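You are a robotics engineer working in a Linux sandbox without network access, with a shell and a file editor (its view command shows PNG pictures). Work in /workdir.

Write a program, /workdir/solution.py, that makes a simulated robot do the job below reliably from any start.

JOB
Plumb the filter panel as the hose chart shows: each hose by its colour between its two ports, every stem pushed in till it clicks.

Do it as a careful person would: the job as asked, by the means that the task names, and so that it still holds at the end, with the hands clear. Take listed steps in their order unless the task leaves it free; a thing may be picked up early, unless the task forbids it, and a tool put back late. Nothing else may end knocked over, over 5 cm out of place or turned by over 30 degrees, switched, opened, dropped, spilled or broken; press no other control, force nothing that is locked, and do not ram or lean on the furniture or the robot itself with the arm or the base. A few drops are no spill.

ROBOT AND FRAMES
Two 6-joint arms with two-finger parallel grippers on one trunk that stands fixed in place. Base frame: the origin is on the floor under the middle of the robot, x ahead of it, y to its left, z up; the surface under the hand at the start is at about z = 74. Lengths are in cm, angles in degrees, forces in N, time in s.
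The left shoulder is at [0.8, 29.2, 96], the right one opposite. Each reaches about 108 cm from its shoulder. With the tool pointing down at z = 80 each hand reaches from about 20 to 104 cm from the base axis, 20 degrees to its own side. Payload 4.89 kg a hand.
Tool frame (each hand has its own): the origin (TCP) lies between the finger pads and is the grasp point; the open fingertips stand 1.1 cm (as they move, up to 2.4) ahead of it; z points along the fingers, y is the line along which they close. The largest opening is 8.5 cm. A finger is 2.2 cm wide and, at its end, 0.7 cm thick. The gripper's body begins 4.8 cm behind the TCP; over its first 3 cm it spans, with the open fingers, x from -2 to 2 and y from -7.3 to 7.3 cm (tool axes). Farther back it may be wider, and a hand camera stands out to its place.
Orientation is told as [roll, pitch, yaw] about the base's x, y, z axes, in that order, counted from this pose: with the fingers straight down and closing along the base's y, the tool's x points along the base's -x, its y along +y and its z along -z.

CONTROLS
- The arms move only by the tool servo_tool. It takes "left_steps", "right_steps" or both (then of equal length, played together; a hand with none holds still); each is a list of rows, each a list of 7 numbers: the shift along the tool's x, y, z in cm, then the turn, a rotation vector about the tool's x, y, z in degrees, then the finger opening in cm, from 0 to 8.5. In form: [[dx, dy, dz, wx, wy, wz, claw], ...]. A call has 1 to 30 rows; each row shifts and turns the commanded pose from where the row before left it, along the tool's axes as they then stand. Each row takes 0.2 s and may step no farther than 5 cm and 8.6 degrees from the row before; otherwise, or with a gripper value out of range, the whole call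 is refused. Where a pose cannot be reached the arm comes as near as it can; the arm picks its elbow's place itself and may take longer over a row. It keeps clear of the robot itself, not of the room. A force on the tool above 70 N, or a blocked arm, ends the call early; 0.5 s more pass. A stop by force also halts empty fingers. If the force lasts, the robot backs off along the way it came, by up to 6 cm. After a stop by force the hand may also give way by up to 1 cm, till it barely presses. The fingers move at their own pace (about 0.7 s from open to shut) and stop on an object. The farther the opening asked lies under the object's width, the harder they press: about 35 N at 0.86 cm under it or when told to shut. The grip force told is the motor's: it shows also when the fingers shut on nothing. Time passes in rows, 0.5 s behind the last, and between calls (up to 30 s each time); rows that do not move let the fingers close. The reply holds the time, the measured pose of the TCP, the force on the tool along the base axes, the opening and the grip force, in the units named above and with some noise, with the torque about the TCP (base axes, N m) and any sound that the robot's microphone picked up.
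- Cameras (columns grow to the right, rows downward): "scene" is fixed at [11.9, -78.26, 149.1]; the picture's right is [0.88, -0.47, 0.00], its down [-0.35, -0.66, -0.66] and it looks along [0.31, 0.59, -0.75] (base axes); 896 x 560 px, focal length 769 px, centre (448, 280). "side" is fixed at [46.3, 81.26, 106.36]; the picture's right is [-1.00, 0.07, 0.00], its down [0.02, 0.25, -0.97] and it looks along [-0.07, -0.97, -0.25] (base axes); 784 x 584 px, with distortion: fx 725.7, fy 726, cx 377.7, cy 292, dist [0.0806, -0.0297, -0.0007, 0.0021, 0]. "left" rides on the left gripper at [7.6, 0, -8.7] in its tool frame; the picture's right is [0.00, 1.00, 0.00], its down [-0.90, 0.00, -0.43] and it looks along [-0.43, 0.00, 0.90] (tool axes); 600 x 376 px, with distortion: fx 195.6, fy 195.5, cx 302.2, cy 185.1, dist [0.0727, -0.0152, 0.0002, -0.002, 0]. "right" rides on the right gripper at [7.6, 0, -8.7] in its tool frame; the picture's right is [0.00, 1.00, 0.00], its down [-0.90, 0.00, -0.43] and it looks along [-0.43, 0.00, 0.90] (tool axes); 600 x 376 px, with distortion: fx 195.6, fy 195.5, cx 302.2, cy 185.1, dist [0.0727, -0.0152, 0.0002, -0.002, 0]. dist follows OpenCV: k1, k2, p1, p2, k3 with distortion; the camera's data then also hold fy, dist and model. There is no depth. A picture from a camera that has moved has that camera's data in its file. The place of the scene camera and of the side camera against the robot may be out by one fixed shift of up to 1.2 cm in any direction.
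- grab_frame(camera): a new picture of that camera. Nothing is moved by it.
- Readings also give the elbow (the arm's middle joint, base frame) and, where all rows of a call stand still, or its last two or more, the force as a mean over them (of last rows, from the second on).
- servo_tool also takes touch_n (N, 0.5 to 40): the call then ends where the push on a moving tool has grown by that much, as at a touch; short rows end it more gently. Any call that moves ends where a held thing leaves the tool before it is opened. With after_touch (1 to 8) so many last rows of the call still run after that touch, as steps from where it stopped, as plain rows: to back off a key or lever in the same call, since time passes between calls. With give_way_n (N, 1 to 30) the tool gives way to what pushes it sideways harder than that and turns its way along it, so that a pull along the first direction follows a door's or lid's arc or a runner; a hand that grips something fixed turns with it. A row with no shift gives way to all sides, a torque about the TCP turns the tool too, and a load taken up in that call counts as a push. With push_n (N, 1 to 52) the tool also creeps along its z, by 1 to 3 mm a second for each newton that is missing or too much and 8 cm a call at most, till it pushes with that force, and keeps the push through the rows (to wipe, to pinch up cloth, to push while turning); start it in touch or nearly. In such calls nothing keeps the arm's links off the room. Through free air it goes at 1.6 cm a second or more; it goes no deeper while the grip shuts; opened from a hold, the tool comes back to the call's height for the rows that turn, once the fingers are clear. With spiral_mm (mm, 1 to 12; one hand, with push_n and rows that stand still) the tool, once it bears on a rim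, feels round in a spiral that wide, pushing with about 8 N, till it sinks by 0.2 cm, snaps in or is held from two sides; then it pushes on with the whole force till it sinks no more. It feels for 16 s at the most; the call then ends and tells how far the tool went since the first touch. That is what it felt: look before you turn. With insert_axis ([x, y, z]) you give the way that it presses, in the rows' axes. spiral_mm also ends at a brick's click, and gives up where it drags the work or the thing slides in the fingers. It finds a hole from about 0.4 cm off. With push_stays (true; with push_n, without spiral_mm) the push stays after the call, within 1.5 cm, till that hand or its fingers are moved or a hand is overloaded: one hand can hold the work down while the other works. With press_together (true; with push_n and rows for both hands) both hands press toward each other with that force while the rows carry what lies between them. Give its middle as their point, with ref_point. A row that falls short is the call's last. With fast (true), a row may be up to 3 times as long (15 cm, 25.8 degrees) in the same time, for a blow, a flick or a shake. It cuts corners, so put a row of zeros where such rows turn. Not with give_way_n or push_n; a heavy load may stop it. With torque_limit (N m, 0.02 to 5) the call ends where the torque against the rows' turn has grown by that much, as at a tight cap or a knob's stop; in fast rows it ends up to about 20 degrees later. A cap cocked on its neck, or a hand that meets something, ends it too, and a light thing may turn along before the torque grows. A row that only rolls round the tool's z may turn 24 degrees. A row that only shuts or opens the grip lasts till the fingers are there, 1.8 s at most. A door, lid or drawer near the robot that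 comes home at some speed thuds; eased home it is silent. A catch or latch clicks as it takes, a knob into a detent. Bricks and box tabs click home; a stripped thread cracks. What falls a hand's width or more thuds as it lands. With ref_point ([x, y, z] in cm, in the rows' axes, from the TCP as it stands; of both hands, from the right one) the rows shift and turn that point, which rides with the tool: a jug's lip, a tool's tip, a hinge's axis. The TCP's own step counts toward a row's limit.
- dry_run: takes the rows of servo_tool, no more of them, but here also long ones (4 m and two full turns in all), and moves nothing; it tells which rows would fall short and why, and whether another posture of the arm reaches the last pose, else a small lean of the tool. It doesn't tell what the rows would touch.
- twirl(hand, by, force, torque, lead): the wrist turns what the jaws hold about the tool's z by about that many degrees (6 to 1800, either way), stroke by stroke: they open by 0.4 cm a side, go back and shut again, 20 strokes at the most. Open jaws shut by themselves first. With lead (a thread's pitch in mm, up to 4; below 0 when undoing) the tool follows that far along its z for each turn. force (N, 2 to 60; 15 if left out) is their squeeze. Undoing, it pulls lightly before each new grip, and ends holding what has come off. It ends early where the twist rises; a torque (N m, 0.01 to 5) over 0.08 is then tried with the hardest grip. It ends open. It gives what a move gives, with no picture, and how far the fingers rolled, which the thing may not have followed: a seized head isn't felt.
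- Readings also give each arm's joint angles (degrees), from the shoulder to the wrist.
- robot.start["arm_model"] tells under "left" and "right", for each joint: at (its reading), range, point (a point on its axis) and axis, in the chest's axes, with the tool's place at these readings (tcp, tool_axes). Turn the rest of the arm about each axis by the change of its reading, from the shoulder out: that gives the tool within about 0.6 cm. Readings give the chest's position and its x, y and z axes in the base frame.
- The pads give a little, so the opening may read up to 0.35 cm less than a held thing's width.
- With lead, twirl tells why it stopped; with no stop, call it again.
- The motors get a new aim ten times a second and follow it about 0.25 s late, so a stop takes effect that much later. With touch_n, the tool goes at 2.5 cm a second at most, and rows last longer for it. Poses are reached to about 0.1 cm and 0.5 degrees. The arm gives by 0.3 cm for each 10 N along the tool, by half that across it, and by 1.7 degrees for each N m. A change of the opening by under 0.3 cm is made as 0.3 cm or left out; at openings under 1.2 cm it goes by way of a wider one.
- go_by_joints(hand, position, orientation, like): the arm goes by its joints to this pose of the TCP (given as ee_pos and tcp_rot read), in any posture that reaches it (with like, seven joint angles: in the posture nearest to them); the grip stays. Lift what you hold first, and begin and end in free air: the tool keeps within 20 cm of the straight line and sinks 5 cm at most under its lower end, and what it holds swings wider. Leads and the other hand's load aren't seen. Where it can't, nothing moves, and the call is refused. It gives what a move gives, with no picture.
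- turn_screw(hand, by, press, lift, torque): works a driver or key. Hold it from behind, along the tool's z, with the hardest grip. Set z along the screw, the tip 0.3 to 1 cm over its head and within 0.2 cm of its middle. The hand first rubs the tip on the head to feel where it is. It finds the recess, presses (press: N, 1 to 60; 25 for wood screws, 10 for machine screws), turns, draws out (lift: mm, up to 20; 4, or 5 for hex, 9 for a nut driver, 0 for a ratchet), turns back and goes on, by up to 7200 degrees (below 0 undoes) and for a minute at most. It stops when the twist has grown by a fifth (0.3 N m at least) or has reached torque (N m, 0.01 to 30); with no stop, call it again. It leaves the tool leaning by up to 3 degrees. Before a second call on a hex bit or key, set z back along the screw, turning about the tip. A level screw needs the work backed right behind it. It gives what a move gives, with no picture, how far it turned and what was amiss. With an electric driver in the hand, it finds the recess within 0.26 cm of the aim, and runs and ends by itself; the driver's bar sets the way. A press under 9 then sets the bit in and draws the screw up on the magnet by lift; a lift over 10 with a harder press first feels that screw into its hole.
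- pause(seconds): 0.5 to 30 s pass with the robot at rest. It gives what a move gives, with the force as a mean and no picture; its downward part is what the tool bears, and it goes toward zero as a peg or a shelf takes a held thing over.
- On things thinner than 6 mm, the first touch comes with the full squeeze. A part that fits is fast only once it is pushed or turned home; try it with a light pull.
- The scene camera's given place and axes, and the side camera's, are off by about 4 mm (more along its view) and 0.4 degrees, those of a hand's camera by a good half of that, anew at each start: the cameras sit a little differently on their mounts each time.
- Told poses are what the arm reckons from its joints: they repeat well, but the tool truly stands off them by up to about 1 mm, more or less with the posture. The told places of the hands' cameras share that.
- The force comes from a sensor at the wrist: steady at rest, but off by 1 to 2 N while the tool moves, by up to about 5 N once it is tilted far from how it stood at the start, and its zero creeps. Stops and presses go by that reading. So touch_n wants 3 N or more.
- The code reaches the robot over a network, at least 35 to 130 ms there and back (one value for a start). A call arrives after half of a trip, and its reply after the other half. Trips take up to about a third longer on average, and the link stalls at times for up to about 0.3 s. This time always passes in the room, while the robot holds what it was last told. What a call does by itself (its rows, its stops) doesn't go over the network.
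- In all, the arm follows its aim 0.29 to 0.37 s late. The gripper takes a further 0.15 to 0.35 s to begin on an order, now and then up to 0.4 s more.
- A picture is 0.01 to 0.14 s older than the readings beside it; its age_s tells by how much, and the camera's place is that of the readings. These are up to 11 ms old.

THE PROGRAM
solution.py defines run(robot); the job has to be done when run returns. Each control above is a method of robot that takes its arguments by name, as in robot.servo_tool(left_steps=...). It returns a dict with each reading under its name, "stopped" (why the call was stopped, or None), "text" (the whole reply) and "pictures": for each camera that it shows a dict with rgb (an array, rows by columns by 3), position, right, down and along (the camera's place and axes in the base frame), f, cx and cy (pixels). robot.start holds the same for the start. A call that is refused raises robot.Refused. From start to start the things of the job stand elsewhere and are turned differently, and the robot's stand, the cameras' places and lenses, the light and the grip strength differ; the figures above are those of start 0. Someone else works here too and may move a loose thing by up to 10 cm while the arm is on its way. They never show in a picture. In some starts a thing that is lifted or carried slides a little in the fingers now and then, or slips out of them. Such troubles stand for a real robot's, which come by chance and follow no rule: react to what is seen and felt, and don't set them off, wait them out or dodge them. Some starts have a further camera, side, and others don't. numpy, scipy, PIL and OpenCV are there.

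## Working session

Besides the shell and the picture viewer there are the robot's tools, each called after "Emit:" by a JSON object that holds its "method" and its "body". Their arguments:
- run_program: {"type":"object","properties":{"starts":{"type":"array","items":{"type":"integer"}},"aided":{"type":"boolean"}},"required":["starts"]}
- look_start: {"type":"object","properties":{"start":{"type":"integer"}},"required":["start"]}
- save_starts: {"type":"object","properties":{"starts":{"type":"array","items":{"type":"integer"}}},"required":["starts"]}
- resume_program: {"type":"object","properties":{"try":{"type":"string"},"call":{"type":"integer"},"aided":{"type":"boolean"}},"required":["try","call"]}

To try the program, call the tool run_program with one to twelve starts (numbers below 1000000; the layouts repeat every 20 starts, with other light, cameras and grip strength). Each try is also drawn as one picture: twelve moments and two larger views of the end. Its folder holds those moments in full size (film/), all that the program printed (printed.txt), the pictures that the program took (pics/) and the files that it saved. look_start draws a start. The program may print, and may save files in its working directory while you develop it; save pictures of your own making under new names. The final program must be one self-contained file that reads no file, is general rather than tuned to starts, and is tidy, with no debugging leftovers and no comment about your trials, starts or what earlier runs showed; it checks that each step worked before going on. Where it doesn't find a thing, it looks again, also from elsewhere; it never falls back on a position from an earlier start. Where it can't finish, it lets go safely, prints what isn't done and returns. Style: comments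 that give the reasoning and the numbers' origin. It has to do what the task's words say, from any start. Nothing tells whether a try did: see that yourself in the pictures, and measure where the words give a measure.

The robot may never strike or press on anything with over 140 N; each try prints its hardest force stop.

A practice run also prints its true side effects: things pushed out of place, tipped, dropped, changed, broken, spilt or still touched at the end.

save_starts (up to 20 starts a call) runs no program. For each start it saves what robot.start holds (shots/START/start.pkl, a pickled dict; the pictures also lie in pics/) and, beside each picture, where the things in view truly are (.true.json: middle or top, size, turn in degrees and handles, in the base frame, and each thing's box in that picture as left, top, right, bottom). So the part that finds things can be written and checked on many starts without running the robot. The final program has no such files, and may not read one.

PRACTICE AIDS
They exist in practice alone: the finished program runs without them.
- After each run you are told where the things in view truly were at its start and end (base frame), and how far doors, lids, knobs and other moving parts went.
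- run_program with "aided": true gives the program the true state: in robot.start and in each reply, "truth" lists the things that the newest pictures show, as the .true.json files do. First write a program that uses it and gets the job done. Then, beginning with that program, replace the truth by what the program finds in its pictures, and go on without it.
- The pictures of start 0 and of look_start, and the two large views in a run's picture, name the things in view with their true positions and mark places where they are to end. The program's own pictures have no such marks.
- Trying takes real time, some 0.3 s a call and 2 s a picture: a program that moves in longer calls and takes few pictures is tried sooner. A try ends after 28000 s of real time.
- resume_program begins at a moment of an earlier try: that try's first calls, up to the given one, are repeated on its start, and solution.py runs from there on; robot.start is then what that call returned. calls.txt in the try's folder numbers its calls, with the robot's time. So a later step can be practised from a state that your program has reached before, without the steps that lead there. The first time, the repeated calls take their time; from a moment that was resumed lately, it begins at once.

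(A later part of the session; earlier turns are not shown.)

View /workdir/v/a.png

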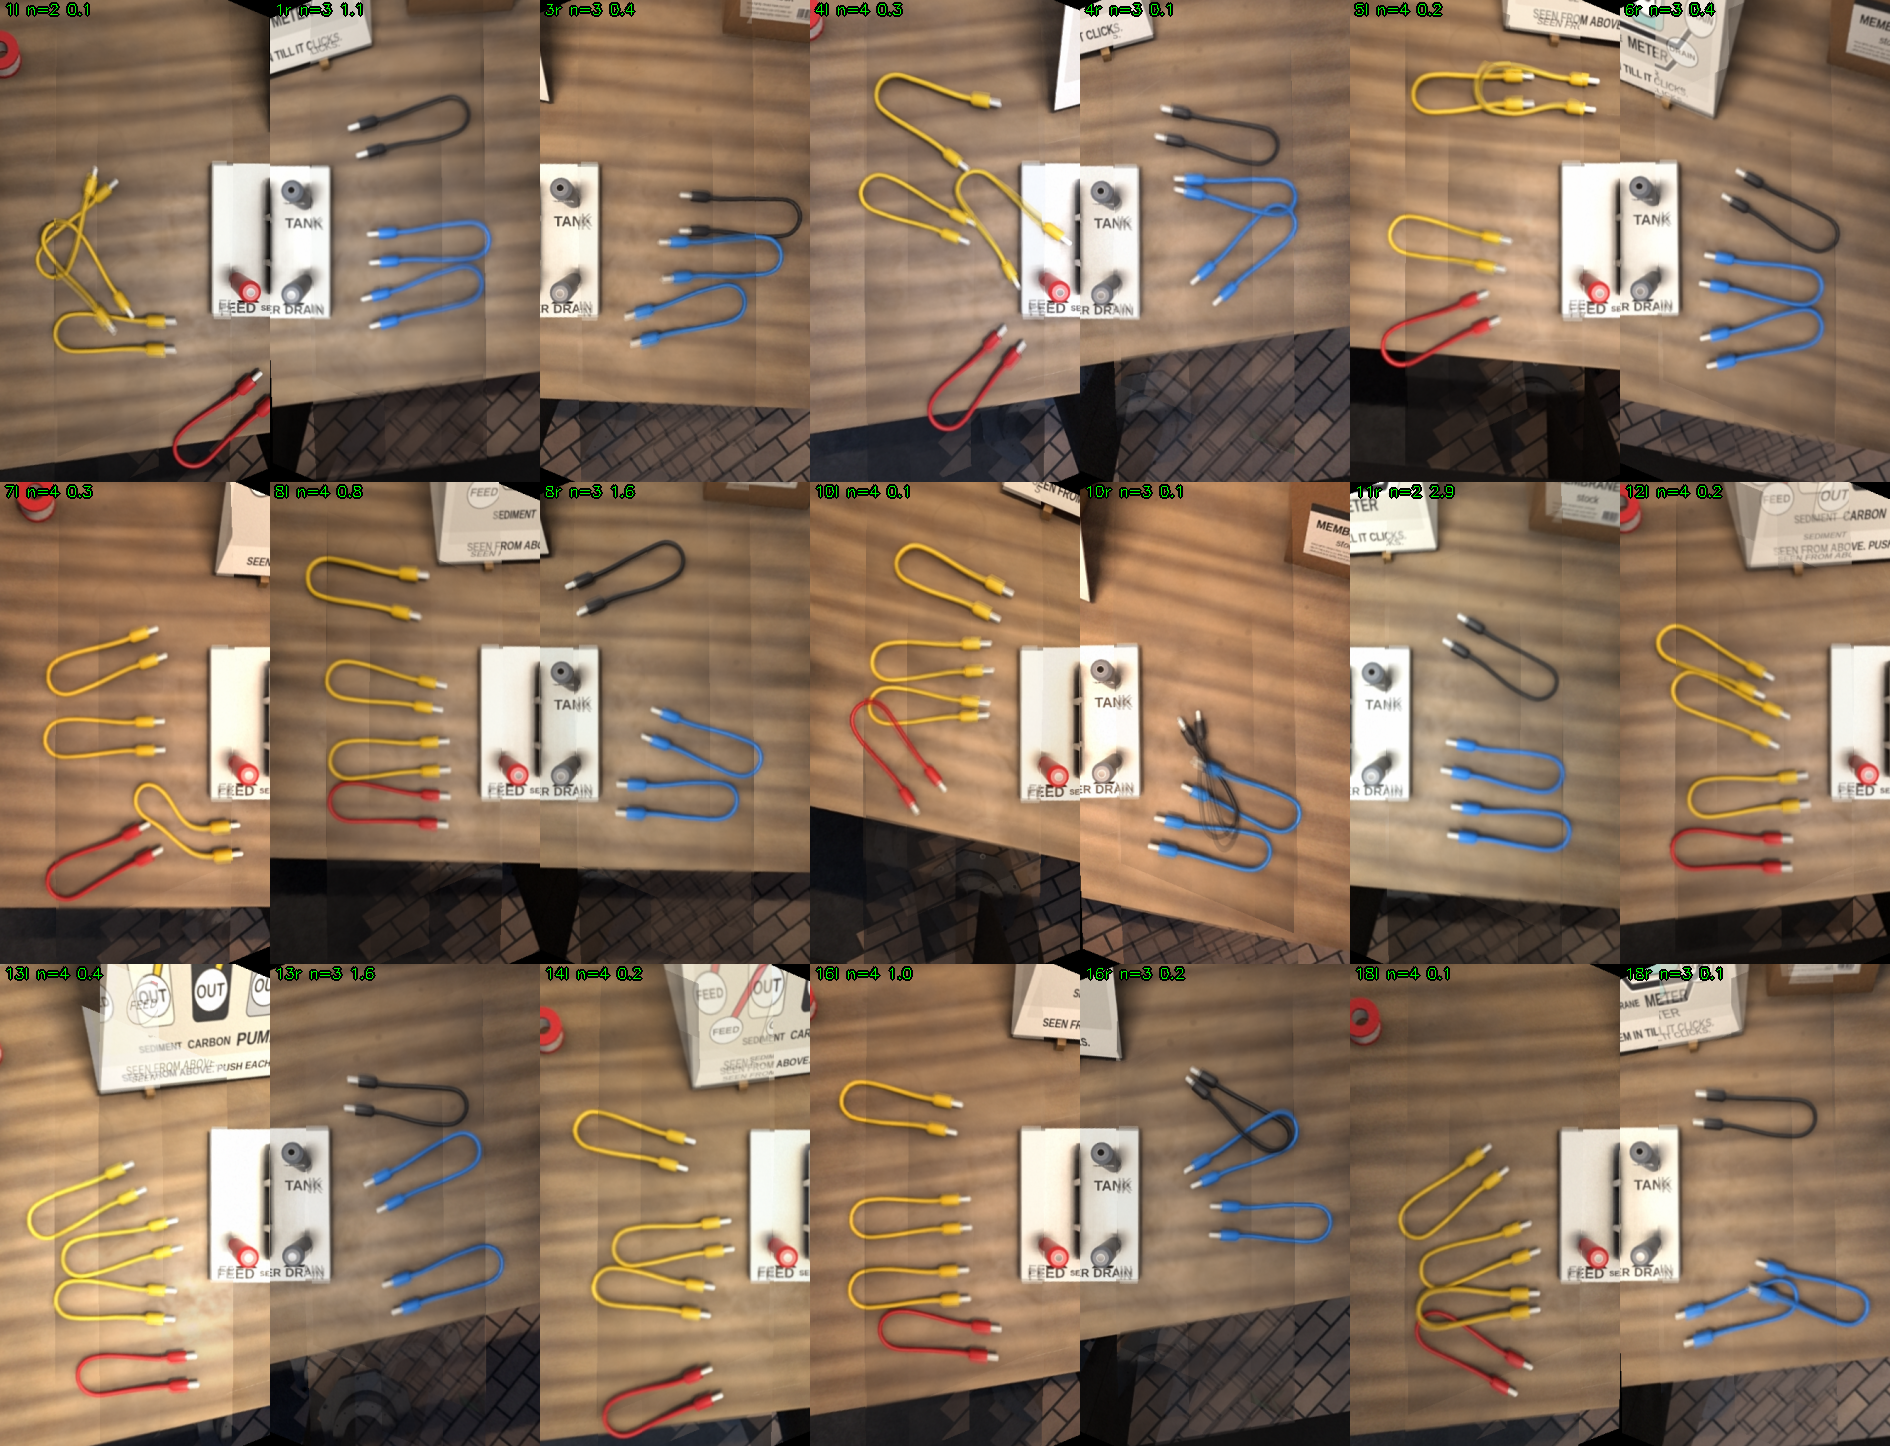

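```bash
cd /workdir && wc -l src/*.py dev/*.py && cat src/a_head.py src/b_view.py src/c_arm.py
```

```text
   117 src/a_head.py
    78 src/b_view.py
   132 src/c_arm.py
    94 src/d_panel.py
    64 src/e_chart.py
   141 src/f_room.py
   112 src/g_plugs.py
    99 src/h_hoses.py
   151 src/i_plans.py
   315 src/z_main.py
    44 dev/base0.py
    30 dev/collect.py
    31 dev/collect2.py
    14 dev/data.py
    56 dev/dbg.py
    28 dev/e1.py
    13 dev/e2.py
    15 dev/e3.py
    26 dev/e4.py
    17 dev/e5.py
    32 dev/e6.py
    14 dev/e7.py
    11 dev/ed.py
   988 dev/lib.py
    26 dev/logs.py
   242 dev/main_norun.py
    17 dev/mont.py
    75 dev/pan0.py
    14 dev/res.py
    28 dev/seats.py
    40 dev/t1.py
    26 dev/t10.py
     8 dev/t11.py
     7 dev/t12.py
    18 dev/t13.py
    10 dev/t14.py
    16 dev/t15.py
    22 dev/t16.py
    15 dev/t17.py
    19 dev/t18.py
    13 dev/t19.py
    15 dev/t2.py
    27 dev/t20.py
    37 dev/t21.py
    27 dev/t22.py
    12 dev/t23.py
    12 dev/t24.py
    11 dev/t25.py
     9 dev/t26.py
    19 dev/t27.py
     8 dev/t28.py
    12 dev/t29.py
    12 dev/t3.py
    14 dev/t30.py
    12 dev/t31.py
     8 dev/t4.py
    19 dev/t5.py
    13 dev/t6.py
    16 dev/t7.py
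    16 dev/t8.py
    20 dev/t9.py
    22 dev/vis0.py
    14 dev/x1.py
  3573 total
"""Plumb the filter panel as its hose chart shows.

Each hose is a springy U with a plug at both ends. One plug is taken off the table and clicked into its port. The
other one then hangs beside it; it is found by the hand camera, taken, and clicked into the second port.
Lengths are in cm, angles in degrees, forces in N, all in the robot's base frame unless a comment says otherwise.
"""
from copy import copy
from itertools import combinations

import cv2
import numpy as np
from scipy.optimize import least_squares
from scipy.sparse.csgraph import dijkstra
from scipy.spatial import cKDTree
from scipy.spatial.transform import Rotation

# ---------------------------------------------------------------------------------------------------- the equipment
# Panel frame: origin between the pump's ports at the height of the port tops, x toward the chart, y to the left.
# The sizes of the panel and the hoses are measured in calibrated hand-camera pictures.
PORTS = {'FEED': (-5.6, 18), 'SEDIMENT IN': (5.6, 12), 'SEDIMENT OUT': (-5.6, 12), 'CARBON IN': (5.6, 6),
         'CARBON OUT': (-5.6, 6), 'PUMP IN': (5.6, 0), 'PUMP OUT': (-5.6, 0), 'MEMBRANE IN': (5.6, -6),
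         'PURE': (0, -6), 'WASTE': (-5.6, -6), 'METER IN': (5.6, -12), 'METER OUT': (-5.6, -12),
         'TANK': (5.6, -18), 'DRAIN': (-5.6, -18)}
PORT_GRID = np.array([(x, y, 0) for x, y in PORTS.values()], float)
PORT_HEIGHT = 7.2                       # port tops above the table
POST_RADIUS = 1.25                      # of the post round each port
CARTRIDGES = [(12, -3.9, 2.1), (6, -3.9, 2.1), (0, -3.9, 2.3), (-6, -3.9, 2.1), (-12, -4.6, 1.4)]       # y, z, radius
PLATE = (10.5, 21.6, 1.0)               # half depth, half width and thickness of the base plate
NOMINAL_TABLE = 74.0                    # from the robot's description; the panel's measured height replaces it

BODY_RADIUS, BODY_LENGTH = 0.7, 2.6     # a plug's coloured body
STEM_RADIUS, STEM_LENGTH = 0.32, 1.6    # its white stem, which goes into the port up to the body
PLUG_LENGTH = BODY_LENGTH + STEM_LENGTH
CATCH = 1.05                            # so far it slides in freely; the rest takes a push
TUBE_RADIUS, TUBE_LENGTH = 0.3, 28.8
COLOURS = ('red', 'yellow', 'blue', 'black')

UP = np.array([0., 0., 1.])


class Trouble(Exception):
    """A step did not work out; the text says how."""


# ---------------------------------------------------------------------------------------------------------- geometry
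FINGERS_DOWN = np.diag([-1., 1., -1.])


def unit(v):
    v = np.asarray(v, float)
    return v / np.maximum(np.linalg.norm(v, axis=-1, keepdims=True), 1e-12)


def heading(degrees):
    """The level unit vector (or vectors) with this azimuth."""
    a = np.radians(degrees)
    return np.stack([np.cos(a), np.sin(a), np.zeros_like(a)], -1)


def azimuth(v):
    v = np.asarray(v)
    return np.degrees(np.arctan2(v[..., 1], v[..., 0]))


def wrapped(degrees):
    return (np.asarray(degrees) + 180) % 360 - 180


def angle_between(a, b):
    return np.degrees(np.arccos(np.clip(np.sum(unit(a) * unit(b), -1), -1, 1)))


def about_z(degrees):
    return Rotation.from_euler('z', degrees, degrees=True).as_matrix()


def tool_axes(angles):
    """Roll, pitch and yaw as the robot tells them -> matrix whose columns are the tool's axes."""
    return Rotation.from_euler('xyz', angles, degrees=True).as_matrix() @ FINGERS_DOWN


def tool_angles(axes):
    return Rotation.from_matrix(axes @ FINGERS_DOWN).as_euler('xyz', degrees=True)


def pose_with(point, at, angles):
    """The pose (x, y, z, roll, pitch, yaw) in which this point of the tool frame lies at the given place."""
    return np.r_[at - tool_axes(angles) @ point, angles]


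def point_of(pose, point):
    return pose[:3] + np.asarray(point) @ tool_axes(pose[3:]).T


def shifted(pose, by):
    return pose + np.r_[by, 0, 0, 0]


def segment_distance(points, a, b):
    along = np.clip((points - a) @ (b - a) / np.sum((b - a) ** 2), 0, 1)
    return np.linalg.norm(points - a - along[..., None] * (b - a), axis=-1)


def box_distance(points, low, high):
    gap = np.maximum(np.asarray(low) - points, points - np.asarray(high))
    return np.linalg.norm(np.maximum(gap, 0), axis=-1) + np.minimum(gap.max(-1), 0)


def climb(score, spreads, rounds):
    """The offsets that maximise score(offsets, round), by cross-entropy search from zero with the given spreads."""
    random = np.random.default_rng(0)
    mean, spread = np.zeros(len(spreads)), np.diag(np.square(spreads))
    for number in range(rounds):
        guesses = random.multivariate_normal(mean, spread, 220)
        best = guesses[np.argsort(score(guesses, number))[-30:]]
        mean, spread = best.mean(0), 0.25 * spread + np.cov(best.T)
    return mean

# ----------------------------------------------------------------------------------------------------------- cameras
CAMERA = np.array([7.6, 0., -8.7])      # the hand camera's place in the tool frame
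FINGER_ROW = 210                        # the fingers never reach above this row of its picture
PALM_ROW = 335                          # between them it sees down to this one


class View:
    """One picture with its camera. mount corrects the told place: a shift and a turn in the camera's own axes."""

    def __init__(self, picture, mount, last_row=FINGER_ROW):
        self.picture, self.rgb, self.last_row = picture, picture['rgb'], last_row
        u, _, vt = np.linalg.svd(np.array([picture['right'], picture['down'], picture['along']], float))
        self.centre = np.array(picture['position'], float) + mount[:3] @ u @ vt
        self.axes = Rotation.from_rotvec(mount[3:]).as_matrix() @ u @ vt
        self.focal = np.array([picture['f'], picture.get('fy', picture['f'])], float)
        self.middle = np.array([picture['cx'], picture['cy']], float)
        self.distortion = np.array(picture.get('dist', np.zeros(5)), float)
        self.maps = {}

    def tint(self, colour):
        """How strongly each pixel shows the colour, scaled so that a hose or stem stands about 1 above the table.

        The hues are differences of channels over the brightest one, which neither shade nor exposure changes much."""
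        if colour not in self.maps:
            r, g, b = self.rgb.astype(np.float32).transpose(2, 0, 1)
            top = np.maximum(np.maximum(r, g), b) + 25
            self.maps[colour] = {
                'red': lambda: np.clip((r - g - np.abs(g - b)) / top / 0.5, 0, 1.2),
                'yellow': lambda: np.clip((np.minimum(r, g) - b - np.abs(r - g) / 2) / top / 0.35, 0.1, 1.3),
                'blue': lambda: np.clip((b - r) / top / 0.6, -0.25, 1.2),
                'black': lambda: -np.log(top) / 0.75,
                'white': lambda: np.log(np.minimum(np.minimum(r, g), b) + 25) / 0.7}[colour]()
        return self.maps[colour]

    def streaks(self, colour):
        """The tint above that of the surroundings, for things up to about 3 cm wide."""
        if ('streaks', colour) not in self.maps:
            tint = cv2.GaussianBlur(self.tint(colour), (0, 0), 0.7)
            self.maps['streaks', colour] = cv2.morphologyEx(tint, cv2.MORPH_TOPHAT, np.ones((19, 19)))
        return self.maps['streaks', colour]

    def shows(self, points):
        """Whether the points lie in the picture, above the fingers."""
        column, row = np.moveaxis(self.pixel(points), -1, 0)
        return (column > 5) & (column < self.rgb.shape[1] - 6) & (row > 5) & (row < self.last_row)

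    def pixel(self, points):
        """Column and row of each point. What lies far outside the view is held at the picture's outskirts."""
        q = (np.asarray(points, float) - self.centre) @ self.axes.T
        depth = np.maximum(q[..., 2], 1e-3)
        x, y = np.clip(q[..., 0] / depth, -1.8, 1.8), np.clip(q[..., 1] / depth, -1.2, 1.2)
        k1, k2, p1, p2, k3 = self.distortion
        r2 = x * x + y * y
        gain = 1 + r2 * (k1 + r2 * (k2 + r2 * k3))
        return np.stack([x * gain + 2 * p1 * x * y + p2 * (r2 + 2 * x * x),
                         y * gain + 2 * p2 * x * y + p1 * (r2 + 2 * y * y)], -1) * self.focal + self.middle

    def sample(self, image, points):
        """The image's values where the points appear."""
        pixels = self.pixel(points).astype(np.float32)
        flat = np.pad(pixels.reshape(-1, 2), ((0, -pixels[..., 0].size % 1024), (0, 0))).reshape(-1, 1024, 2)
        values = cv2.remap(image, flat, None, cv2.INTER_LINEAR, borderMode=cv2.BORDER_REPLICATE)
        return values.reshape(-1, *image.shape[2:])[:pixels[..., 0].size].reshape(pixels.shape[:-1] + image.shape[2:])


def level_grid(middle, half, step):
    """Points on the level plane through middle; the first index runs along x, the second along y."""
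    x, y = (np.arange(-round(h / step), round(h / step) + 1) * step for h in half)
    return np.stack(np.broadcast_arrays(x[:, None], y[None, :], 0.), -1) + middle


def camera_pose(target, distance, pitch, yaw):
    """The hand pose that shows the target from this distance, 18 degrees above the picture's middle.

    That is the middle of the part of the picture that the fingers leave free."""
    return pose_with(CAMERA + distance * np.array([-0.13, 0., 0.99]), target, [0., pitch, yaw])



# -------------------------------------------------------------------------------------------------------------- arms
GIVE = np.array([0.025, 0.025, 0.042])  # cm per N along the tool's axes, measured while pushing a plug


class Arm:
    """One arm with its gripper and camera. A pose is x, y, z, roll, pitch, yaw of the tool."""

    def __init__(self, robot, name):
        self.robot, self.name = robot, name
        self.side = 1 if name == 'left' else -1
        self.rest = np.array([42, 58 * self.side, 112, 0, 0, 0.])   # out of the other arm's way and out of its pictures
        self.mount = np.zeros(6)
        self.reading = robot.start
        self.opening = min(8.5, float(self.read('grip_width')))
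        self.sounds = ''
        model, chest = robot.start['arm_model'][name], np.array(robot.start['chest axes'], float)
        used = [i for i, axis in enumerate(model['axis']) if np.any(axis)]
        self.joint_axes = unit(np.array(model['axis'])[used] @ chest)
        self.joint_points = np.array(model['point'])[used] @ chest + robot.start['chest position']
        self.model_joints = np.array(model['at'])[used]
        self.model_pose = self.pose
        # The joints stop about 5 degrees inside their ranges. The hand would meet the shoulder if the upper arm leant
        # back further, and the arm keeps its posture only if elbow and wrist stay clear of their straight positions.
        self.limits = np.array(model['range'], float)[used] + [7, -7]
        self.limits[1:3, 0], self.limits[4] = (-40, 20), (16, 164)
        tcp, _, points, _ = self.forward(self.inverse(self.rest)[0])
        base, shoulder, elbow, wrist = points[0, :4]
        self.resting_links = [(shoulder, elbow + shoulder - base), (elbow, wrist), (wrist, tcp[0])]

    def read(self, what):
        return np.array(self.reading[f'{self.name}_{what}'], float)

    @property
    def pose(self):
        return np.r_[self.read('ee_pos'), self.read('tcp_rot')]

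    # ---- kinematics
    def forward(self, joints):
        """For each row of joint angles: TCP, tool axes, and a point on each joint's axis with that axis."""
        turn, shift = np.tile(np.eye(3), (len(joints), 1, 1)), np.zeros((len(joints), 3))
        points, axes = [], []
        for point, axis, angle in zip(self.joint_points, self.joint_axes, np.radians(joints - self.model_joints).T):
            points.append(turn @ point + shift)
            axes.append(turn @ axis)
            step = Rotation.from_rotvec(axes[-1] * angle[:, None]).as_matrix()
            turn, shift = step @ turn, np.einsum('nij,nj->ni', step, shift - points[-1]) + points[-1]
        return (turn @ self.model_pose[:3] + shift, turn @ tool_axes(self.model_pose[3:]),
                np.stack(points, 1), np.stack(axes, 1))

    def inverse(self, poses):
        """Joint angles for each pose in the arm's usual posture, and whether they were found (damped Newton)."""
        poses = np.atleast_2d(poses)
        goal_axes = tool_axes(poses[:, 3:])
        joints = np.tile(self.model_joints, (len(poses), 1))
        base = self.joint_points[0]
        swing = wrapped(azimuth(poses[:, :3] - 24 * goal_axes[:, :, 2] - base) - azimuth(self.model_pose[:3] - base))
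        joints[:, 0] -= self.side * swing
        joints[:, 5] += self.side * (poses[:, 5] - self.model_pose[5] - swing)
        for _ in range(14):
            tcp, axes, points, lines = self.forward(joints)
            error = np.c_[poses[:, :3] - tcp, 30 * Rotation.from_matrix(goal_axes @ axes.transpose(0, 2, 1)).as_rotvec()]
            if np.abs(error).max() < 0.02:
                break
            jacobian = np.concatenate([np.cross(lines, tcp[:, None] - points), 30 * lines], 2)
            step = np.linalg.solve(jacobian @ jacobian.transpose(0, 2, 1) + np.eye(6), jacobian @ error[..., None])
            joints += np.degrees(step[..., 0] / np.maximum(1, np.abs(step).max(1) / 0.4))
        joints[:, 5] = wrapped(joints[:, 5])
        return joints, np.abs(error).max(1) < 0.1

    # ---- motion
    def servo(self, rows, **options):
        self.reading = self.robot.servo_tool(**self.steps(rows), **options)
        self.sounds += f" {self.reading.get('heard') or ''}"
        return self.reading['stopped']

    def steps(self, rows):
        return {f'{self.name}_steps': [[float(value) for value in row] + [float(self.opening)] for row in rows]}

    def rows(self, path):
        """The rows that lead from the present pose through a path of poses."""
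        poses = np.vstack([self.pose, path])
        axes = tool_axes(poses[:, 3:])
        shifts = np.einsum('nji,nj->ni', axes[:-1], np.diff(poses[:, :3], axis=0))
        return np.c_[shifts, Rotation.from_matrix(axes[:-1].transpose(0, 2, 1) @ axes[1:]).as_rotvec(degrees=True)]

    def gets_through(self, path):
        """Whether the robot's own check, which knows its body, passes a path."""
        rows = self.rows(path[np.unique(np.linspace(0, len(path) - 1, 30).round().astype(int))])
        try:
            return 'fall short' not in self.robot.dry_run(**self.steps(rows))['text']
        except self.robot.Refused:
            return False

    def follow(self, path, **options):
        """Play a path of poses, one for each row. Returns why the robot stopped early, or None."""
        for first in range(0, len(path), 30):
            rows = self.rows(path[first:first + 30])
            rows[:, :3] /= np.maximum(1, np.linalg.norm(rows[:, :3], axis=1, keepdims=True) / 4.95)     # the limits of a row
            rows[:, 3:] /= np.maximum(1, np.linalg.norm(rows[:, 3:], axis=1, keepdims=True) / 8.55)
            if stopped := self.servo(rows, **options):
                return stopped
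        return None

    def move(self, *poses, pivot=np.zeros(3), step=2., **options):
        """Go through the poses, with the pivot (a point of the tool frame) on straight lines."""
        path = []
        for a, b in zip([self.pose, *poses], poses):
            turn = wrapped(b[3:] - a[3:])
            swept = np.linalg.norm(turn) + 0.5 * abs(turn[0])
            start, end = point_of(a, pivot), point_of(b, pivot)
            length = np.linalg.norm(end - start) + np.radians(swept) * np.linalg.norm(pivot)
            count = int(np.ceil(max(length / step, swept / 7.5, 1)))
            angles = np.linspace(a[3:], a[3:] + turn, count + 1)[1:]
            path.append(np.c_[np.linspace(start, end, count + 1)[1:] - tool_axes(angles) @ pivot, angles])
        return self.follow(np.vstack(path), **options)

    def lean(self, force):
        """Shift the aim by as much as the arm gives under this force (base axes) on the tool. Returns that shift."""
        axes = tool_axes(self.pose[3:])
        self.servo([np.r_[-GIVE * (force @ axes), 0, 0, 0]])
        return axes @ (-GIVE * (force @ axes))

    def grip(self, opening):
        """Set the fingers and return the width that they come to."""
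        self.opening = opening
        self.servo([np.zeros(6)])
        return float(self.read('grip_width'))

    def look(self, last_row=FINGER_ROW):
        return View(self.robot.grab_frame(camera=self.name)['pictures'][self.name], self.mount, last_row)
```

```bash
cd /workdir && cat src/z_main.py
```

```text
# ------------------------------------------------------------------------------------------------------------ the job
class Plumber:
    def __init__(self, robot):
        self.arms = [Arm(robot, 'left'), Arm(robot, 'right')]
        self.room = Room(self.arms)
        self.working = None
        self.way_back = None
        self.links = []

    @property
    def panel(self):
        return self.room.panel

    # ---- getting about
    def go(self, arm, pose, load=NO_LOAD):
        """Move through free air to the pose; False if there is no way there."""
        path = self.room.route(arm, pose, load)
        if path is None or not arm.gets_through(path):
            return False
        self.arrive(arm, pose, arm.follow(path))
        return True

    def move(self, arm, *poses, **options):
        self.arrive(arm, poses[-1], arm.move(*poses, **options))

    def arrive(self, arm, pose, stopped):
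        if stopped or np.linalg.norm(arm.pose[:3] - pose[:3]) > 1.5:
            raise Trouble(f'the {arm.name} arm did not get through: {stopped or "it fell short"}')

    def reach_for_plug(self, arm, *poses):
        """Bring the open fingers round a plug and shut them. A touch on the way stops the hand before it shoves anything."""
        arm.move(*poses, step=0.5, touch_n=6)
        if np.linalg.norm(arm.pose[:3] - poses[-1][:3]) > 0.6:
            raise Trouble('the fingers met something before the plug')
        arm.grip(0.)
        self.check_hold(arm)

    def park(self, arm):
        if np.linalg.norm(arm.pose - arm.rest) > 3 and not self.go(arm, arm.rest):
            raise Trouble(f'the {arm.name} arm has no way back')

    def use(self, arm):
        """Only one arm works at a time."""
        if arm is not self.working:
            self.park(self.arms[arm is self.arms[0]])
            self.working = arm

    def look_round(self, arm, choices):
        """One view for each list of poses, from the first of them that the arm can get to."""
        self.use(arm)
        return [arm.look() for poses in choices
                if any(self.go(arm, pose) for pose, room in zip(poses, self.room.clearance(arm, poses)) if room > 1.2)]

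    # ---- panel and chart
    def find_panel(self, arm):
        for x, y, distance in ((54, 0, 33), (66, 0, 36), (48, 12, 36), (48, -12, 36), (72, 12, 36), (72, -12, 36)):
            for view in self.look_round(arm, [[camera_pose(np.array([x, y, 81.]), distance, pitch, 0) for pitch in (8, -5)]]):
                panel, score = search_panel(view, NOMINAL_TABLE + PORT_HEIGHT)
                if score > 0.12:
                    self.room.panel = panel
                    return
        raise Trouble('the panel was not found')

    def calibrate(self, arm):
        """See the ports from three sides, which tells the panel's place from the error in the camera's mount."""
        pictures = []
        for distance in (24, 30):
            choices = [[camera_pose(self.panel.to_base([0, y * arm.side + yaw / 25, 0]), distance, pitch, self.panel.yaw + yaw)
                        for y in (0, 5, 10, 15) for pitch in ((25, 5, -15) if yaw else (5, -15))] for yaw in (-90, 0, 90)[::arm.side]]
            pictures += [view.picture for view in self.look_round(arm, choices)]
            panel, mount, sightings, error = fit_panel(pictures, self.panel, np.zeros(6), PORTS, True)
            if sightings >= 18 and error < 0.6:
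                self.room.panel, arm.mount = panel, mount
                return
        raise Trouble(f'the {arm.name} camera does not see the ports clearly')

    def follow_panel(self, arm, views):
        """The panel stands loose, so its place is checked on the empty ports in every fitting picture."""
        empty = [port for port in PORTS if not any(port in link.seated for link in self.links)]
        panel, _, sightings, error = fit_panel([view.picture for view in views], self.panel, arm.mount, empty)
        print('   panel', sightings, round(error, 2), (panel.place - self.panel.place).round(2))
        if sightings:
            self.room.panel = panel

    def study_chart(self, arm):
        views = []
        for y, distances in ((3, (40, 46, 52, 58)), (14, (40, 46, 52)), (-8, (40, 46, 52)), (3, (50, 56))):
            views += self.look_round(arm, [[camera_pose(self.panel.to_base([31, y, 7]), distance, pitch, self.panel.yaw)
                                            for distance in distances for pitch in (-52, -45)]])
            place, score = search_chart(views[-1:], self.panel) if views else (None, 0)
            if score > 0.5:
                self.room.chart = place
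                lines = read_chart(views, place)
                if 2 * len(lines) == len(PORTS):
                    # From left to right, so that the hand always has the still empty part of the panel to lean over.
                    # A hose that spans another one's port comes after it.
                    lines.sort(key=lambda line: [-min(PORTS[port][1] for port in line[1:]), max(PORTS[port][1] for port in line[1:])])
                    self.links = [Link(*line) for line in lines]
                    return
        raise Trouble('the chart could not be read')

    # ---- loose hoses
    def survey(self, side):
        """The views of one side of the table, and the hoses that lie there."""
        arm = self.arms[side < 0]
        views = self.look_round(arm, [[camera_pose(self.panel.to_base([x - back, side * y, -PORT_HEIGHT]), distance, pitch, self.panel.yaw + 90 * side)
                                       for back in (0, 5, 10, 15) for distance in (26, 31, 37) for pitch in (8, 23, -7)]
                                      for x, y in ((-14, 20), (-14, 30), (-14, 40), (12, 40), (12, 30), (12, 20))])
        places = np.vstack([level_grid([0, 30 * side, z - PORT_HEIGHT], (36, 24), 0.3).reshape(-1, 3) for z in (0.7, 1.5)])
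        return views, [hose for colour in COLOURS for hose in search_hoses(views, colour, self.panel.to_base(places), self.panel.table)]

    def plan_pick(self, arm, hoses, hose, plug, hold):
        """Cost and opening for taking a plug off the table; the cost is infinite if something is in the way."""
        pose = hold.pose(plug.tip, plug.axis, UP)
        points, radii = np.vstack([other.line for other in hoses]), np.concatenate([other.radii for other in hoses])
        own = np.concatenate([(other is hose) & (segment_distance(other.line, plug.tip, plug.root - 3 * plug.axis) < 0.8) for other in hoses])
        for opening in (OPEN, 2.2):
            spheres = np.vstack([gripper_spheres(width) for width in np.linspace(2 * BODY_RADIUS, opening, 3)])
            gap = np.min(np.linalg.norm(point_of(pose, spheres[:, :3])[:, None] - points[~own], axis=-1) - spheres[:, 3:] - radii[~own])
            if gap > 0.15:
                cost = self.room.crowding(arm, [shifted(pose, rise * UP) for rise in (0, 5, 9)], opening=opening).sum()
                return cost + 10 * (OPEN - opening) + 10 * max(1 - gap, 0) + 5 * (arm.side * self.panel.to_panel(plug.middle)[1] < 0), opening
        return np.inf, OPEN

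    def pick(self, arm, plug, hold, opening, views):
        """Take a lying plug, after a last look from just above it."""
        self.use(arm)
        arm.grip(opening)
        if not self.go(arm, shifted(hold.pose(plug.tip, plug.axis, UP), 5 * UP)):
            raise Trouble('there is no way to the hose')
        view = arm.look(PALM_ROW)
        views = [view] + [other for other in views if other.shows(plug.middle)]
        plug = fit_plug(views, plug, 0.15, 4)
        if fit_plug([view], plug, 0.03, 1).score < 0.4:
            raise Trouble('the hose is no longer where it was')
        flat = Plug(plug.colour, [*plug.middle[:2], self.panel.table + BODY_RADIUS], plug.axis * [1, 1, 0])
        flat = fit_plug(views, flat, np.array([0.1, 0.1, 0]), np.array([0, 0, 2]))
        if flat.score > plug.score - 0.05 or max(plug.tip[2], plug.root[2]) < flat.middle[2] + 0.4:
            plug = flat                 # it lies on the table, within what pictures can tell
        pose = hold.pose(plug.tip, plug.axis, UP)
        print('   pick', plug.middle.round(2), plug.axis.round(2))
        self.reach_for_plug(arm, shifted(pose, 2 * UP), pose)
        self.way_back = [shifted(pose, 9 * UP), shifted(pose, 0.2 * UP)]

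    def check_hold(self, arm):
        width = float(arm.read('grip_width'))
        if not 1.1 < width < 1.65:
            raise Trouble(f'the fingers are {width:.1f} cm apart, so they hold no plug')

    # ---- plugs into ports
    def press(self, arm, hold, mouth, idle):
        """Push the plug home; True if it clicked, which it does at about 20 N.

        Each step aims at a force straight down, because the arm gives sideways under load and that would jam the stem.
        idle is the force that the sensor told before the plug touched."""
        clicks, aim = arm.sounds.count('snap'), arm.pose[:3]
        for push in (16, 23, 28, 33, 36):
            aim += arm.lean(push * UP - (arm.read('ft_force') - idle))
            print('    lean', (point_of(arm.pose, hold.tip) - mouth).round(2), (arm.read('ft_force') - idle).round(), arm.read('grip_width'))
            if arm.sounds.count('snap') > clicks or point_of(arm.pose, hold.tip)[2] < mouth[2] - STEM_LENGTH - 0.8:
                break
        arm.move(shifted(arm.pose, arm.pose[:3] - aim))         # takes the aim back to where the tool is
        print('   push', (point_of(arm.pose, hold.tip) - mouth).round(2), 'snap' * (arm.sounds.count('snap') > clicks))
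        return arm.sounds.count('snap') > clicks

    def seat(self, arm, hold, link, port, yaw):
        """Push the held plug into the port below it until it clicks, and let go."""
        self.check_hold(arm)
        self.follow_panel(arm, [arm.look()])
        mouth, planned = self.panel.port(port), hold
        slants = [planned.slant + pivot for pivot in (0, 7, -7, 14, -14)]
        while slants:
            # The plug may have slid in the fingers. A touch on the port's rim tells by how much.
            hold = hold.corrected(hold.tip, slants.pop(0))
            rim = mouth + 0.6 * heading(yaw + 90)
            self.move(arm, hold.upright(rim + 0.9 * UP, yaw), pivot=hold.tip, step=1.5)
            arm.move(hold.upright(rim - UP, yaw), step=0.12, touch_n=5)
            self.check_hold(arm)
            slide = point_of(arm.pose, hold.tip)[2] - mouth[2]
            print('   rim', np.round([slide, hold.slant], 2), arm.read('ft_force').round())
            hold = hold.corrected(hold.tip + slide * hold.axis, hold.slant)
            self.move(arm, hold.upright(rim + 0.5 * UP, yaw), hold.upright(mouth + 0.4 * UP, yaw))
            idle = arm.read('ft_force')
            arm.servo(np.zeros((3, 6)), push_n=12, spiral_mm=6, insert_axis=hold.axis.tolist(), ref_point=hold.tip.tolist())
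            print('   feel', (point_of(arm.pose, hold.tip) - mouth).round(2), (arm.reading['stopped'] or '')[28:60])
            offset = point_of(arm.pose, hold.tip) - mouth
            if offset[2] < -0.3 and np.linalg.norm(offset[:2]) < 0.9:
                hold = hold.corrected(hold.tip - offset * [1, 1, 0] @ tool_axes(arm.pose[3:]), hold.slant)
                if offset[2] < 0.15 - CATCH and self.push_home(arm, hold, mouth, yaw, idle):
                    break
            # A stem that leans by more than about 5 degrees jams half way. It can only have pivoted between the pads,
            # 3 cm above its tip, so the tip's place tells which slant to try next.
            likely = planned.slant + np.degrees((hold.tip - planned.tip) @ planned.side / 3)
            slants.sort(key=lambda slant: abs(slant - likely))
            self.move(arm, shifted(arm.pose, UP * (mouth + UP - point_of(arm.pose, hold.tip))), step=0.6)
        else:
            raise Trouble(f'the plug does not click into {port}')
        link.seated.append(port)
        self.let_go(arm, hold)

    def push_home(self, arm, hold, mouth, yaw, idle):
        """Click a plug in that stands on the port's catch. If it is held askew, the port holds it for a fresh grip."""
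        if self.press(arm, hold, mouth, idle):
            return True
        arm.grip(OPEN)
        hold = Hold(hold.slant, DEEP_HOLD.depth, DEEP_HOLD.free)
        self.reach_for_plug(arm, hold.upright(mouth - CATCH * UP, yaw))
        return self.press(arm, hold, mouth, idle)

    def let_go(self, arm, hold):
        arm.grip(OPEN)
        arm.move(*way_off(arm.pose, hold))

    def first_end(self, link):
        side = 1 if max(PORTS[port][1] for port in link.ports) >= 0 else -1
        views, hoses = self.survey(side)
        options = []
        for hold in (Hold(), Hold(45), Hold(57)):
            ways = plan_first_end(self.room, self.arms, link, hold)
            for hose in [hose for hose in hoses if hose.colour == link.colour]:
                for plug, hang in zip(hose.plugs, np.sign(hose.turning) * np.array([1, -1])):
                    for arm in self.arms:
                        for cost, _, port, yaw, _ in [way for way in ways if way[1] is arm and way[4] == hang][:1]:
                            extra, opening = self.plan_pick(arm, hoses, hose, plug, hold)
                            if extra < np.inf:
                                options.append((cost + extra, arm, plug, opening, port, yaw, hang))
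            if options:
                break
        else:
            raise Trouble('no hose to take')
        cost, arm, plug, opening, port, yaw, hang = min(options, key=lambda option: option[0])
        print(' first', len(hoses), round(cost), arm.name, plug.middle.round(1), opening, port, round(yaw), hang, hold.slant)
        self.pick(arm, plug, hold, opening, views)
        self.move(arm, shifted(arm.pose, 9 * UP), step=2.5)
        self.check_hold(arm)
        if not self.go(arm, hold.upright(self.panel.port(port) + 6 * UP, yaw), hold.load(hang)):
            raise Trouble(f'there is no way to {port}')
        self.seat(arm, hold, link, port, yaw)
        link.out = heading(yaw + 90 * hang)

    def second_end(self, link):
        port = link.other(link.seated[0])
        anchor, hold = self.panel.port(link.seated[0]), DEEP_HOLD
        self.room = self.room.including(link, hanging_line(anchor, link.out))
        guess = hanging_plug(link.colour, anchor, link.out)
        arm = min(self.arms, key=lambda arm: plan_second_end(self.room, arm, link, guess, link.seated[0])[0] + 4 * (arm is not self.working))
        self.use(arm)
        arm.grip(OPEN)
        views = []
        for pose in plan_views(self.room, arm, link, guess.root, 5):
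            views += self.look_round(arm, [[pose]])
            if len(views) >= 2:
                plug, rating = search_hanging(views, guess, anchor, self.panel.table)
                print(' hanging', arm.name, len(views), round(rating, 2), plug.middle.round(2))
                if rating > 0.5:
                    break
        if len(views) < 2:
            raise Trouble('the hanging plug cannot be looked at')
        self.follow_panel(arm, views)
        cost, grasp, carry = plan_second_end(self.room, arm, link, plug, link.seated[0])
        if cost == np.inf:
            raise Trouble('the hanging plug cannot be reached')
        print(' second', round(cost), grasp[3:].round(), carry[-1][5])
        if not self.go(arm, before_grasp(grasp, 6)):
            raise Trouble('there is no way to the hanging plug')
        plug = search_hanging(views + [arm.look(PALM_ROW)], guess, anchor, self.panel.table)[0]
        print(' final', plug.middle.round(2), plug.axis.round(2))
        grasp = hold.pose(plug.tip, plug.axis, tool_axes(grasp[3:]) @ hold.side)
        self.reach_for_plug(arm, before_grasp(grasp, 4), grasp)
        self.way_back = [*carry[::-1], grasp]
        self.move(arm, shifted(grasp, 1.5 * UP + 0.5 * link.out), *carry, pivot=hold.tip, step=2.5)
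        self.seat(arm, hold, link, port, carry[-1][5])
        self.room.standing[link] = arch(*(self.panel.to_panel(self.panel.port(name)) for name in link.ports))

    def recover(self):
        """Put back what the hand holds, and get the hand into free air."""
        arm = self.working
        if self.way_back and arm.opening == 0 and arm.grip(0.) > 1.1:
            arm.move(shifted(arm.pose, 3 * UP), step=1.5)
            if self.go(arm, self.way_back[0]):
                arm.move(*self.way_back, step=2, touch_n=10)
        self.way_back = None
        arm.grip(OPEN)
        pose = arm.pose
        arm.move(shifted(pose, 3 * UP - 3 * tool_axes(pose[3:])[:, 2]), step=2)

    def inspect(self):
        arm = self.working
        self.look_round(arm, [[camera_pose(self.panel.to_base([0, y, 0]), distance, pitch, self.panel.yaw + yaw + more)
                               for distance in (28, 33, 38) for pitch in (-35, -22) for more in (0, -np.sign(yaw) * 15)]
                              for y, yaw in ((-10, 60), (-8, 10), (8, -10), (10, -60))[::-arm.side]])

    def work(self):
        left, right = self.arms
        self.find_panel(right)
        self.calibrate(right)
        self.study_chart(right)
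        self.calibrate(left)
        for link in self.links:
            while len(link.seated) < 2 and link.failures < 3:
                print(' ##', link, round(self.working.reading['t']))
                try:
                    self.second_end(link) if link.seated else self.first_end(link)
                except Trouble as trouble:
                    print(f'{link}: {trouble}')
                    link.failures += 1
                    self.recover()
        self.inspect()
        self.park(self.working)


def run(robot):
    Plumber(robot).work()
```

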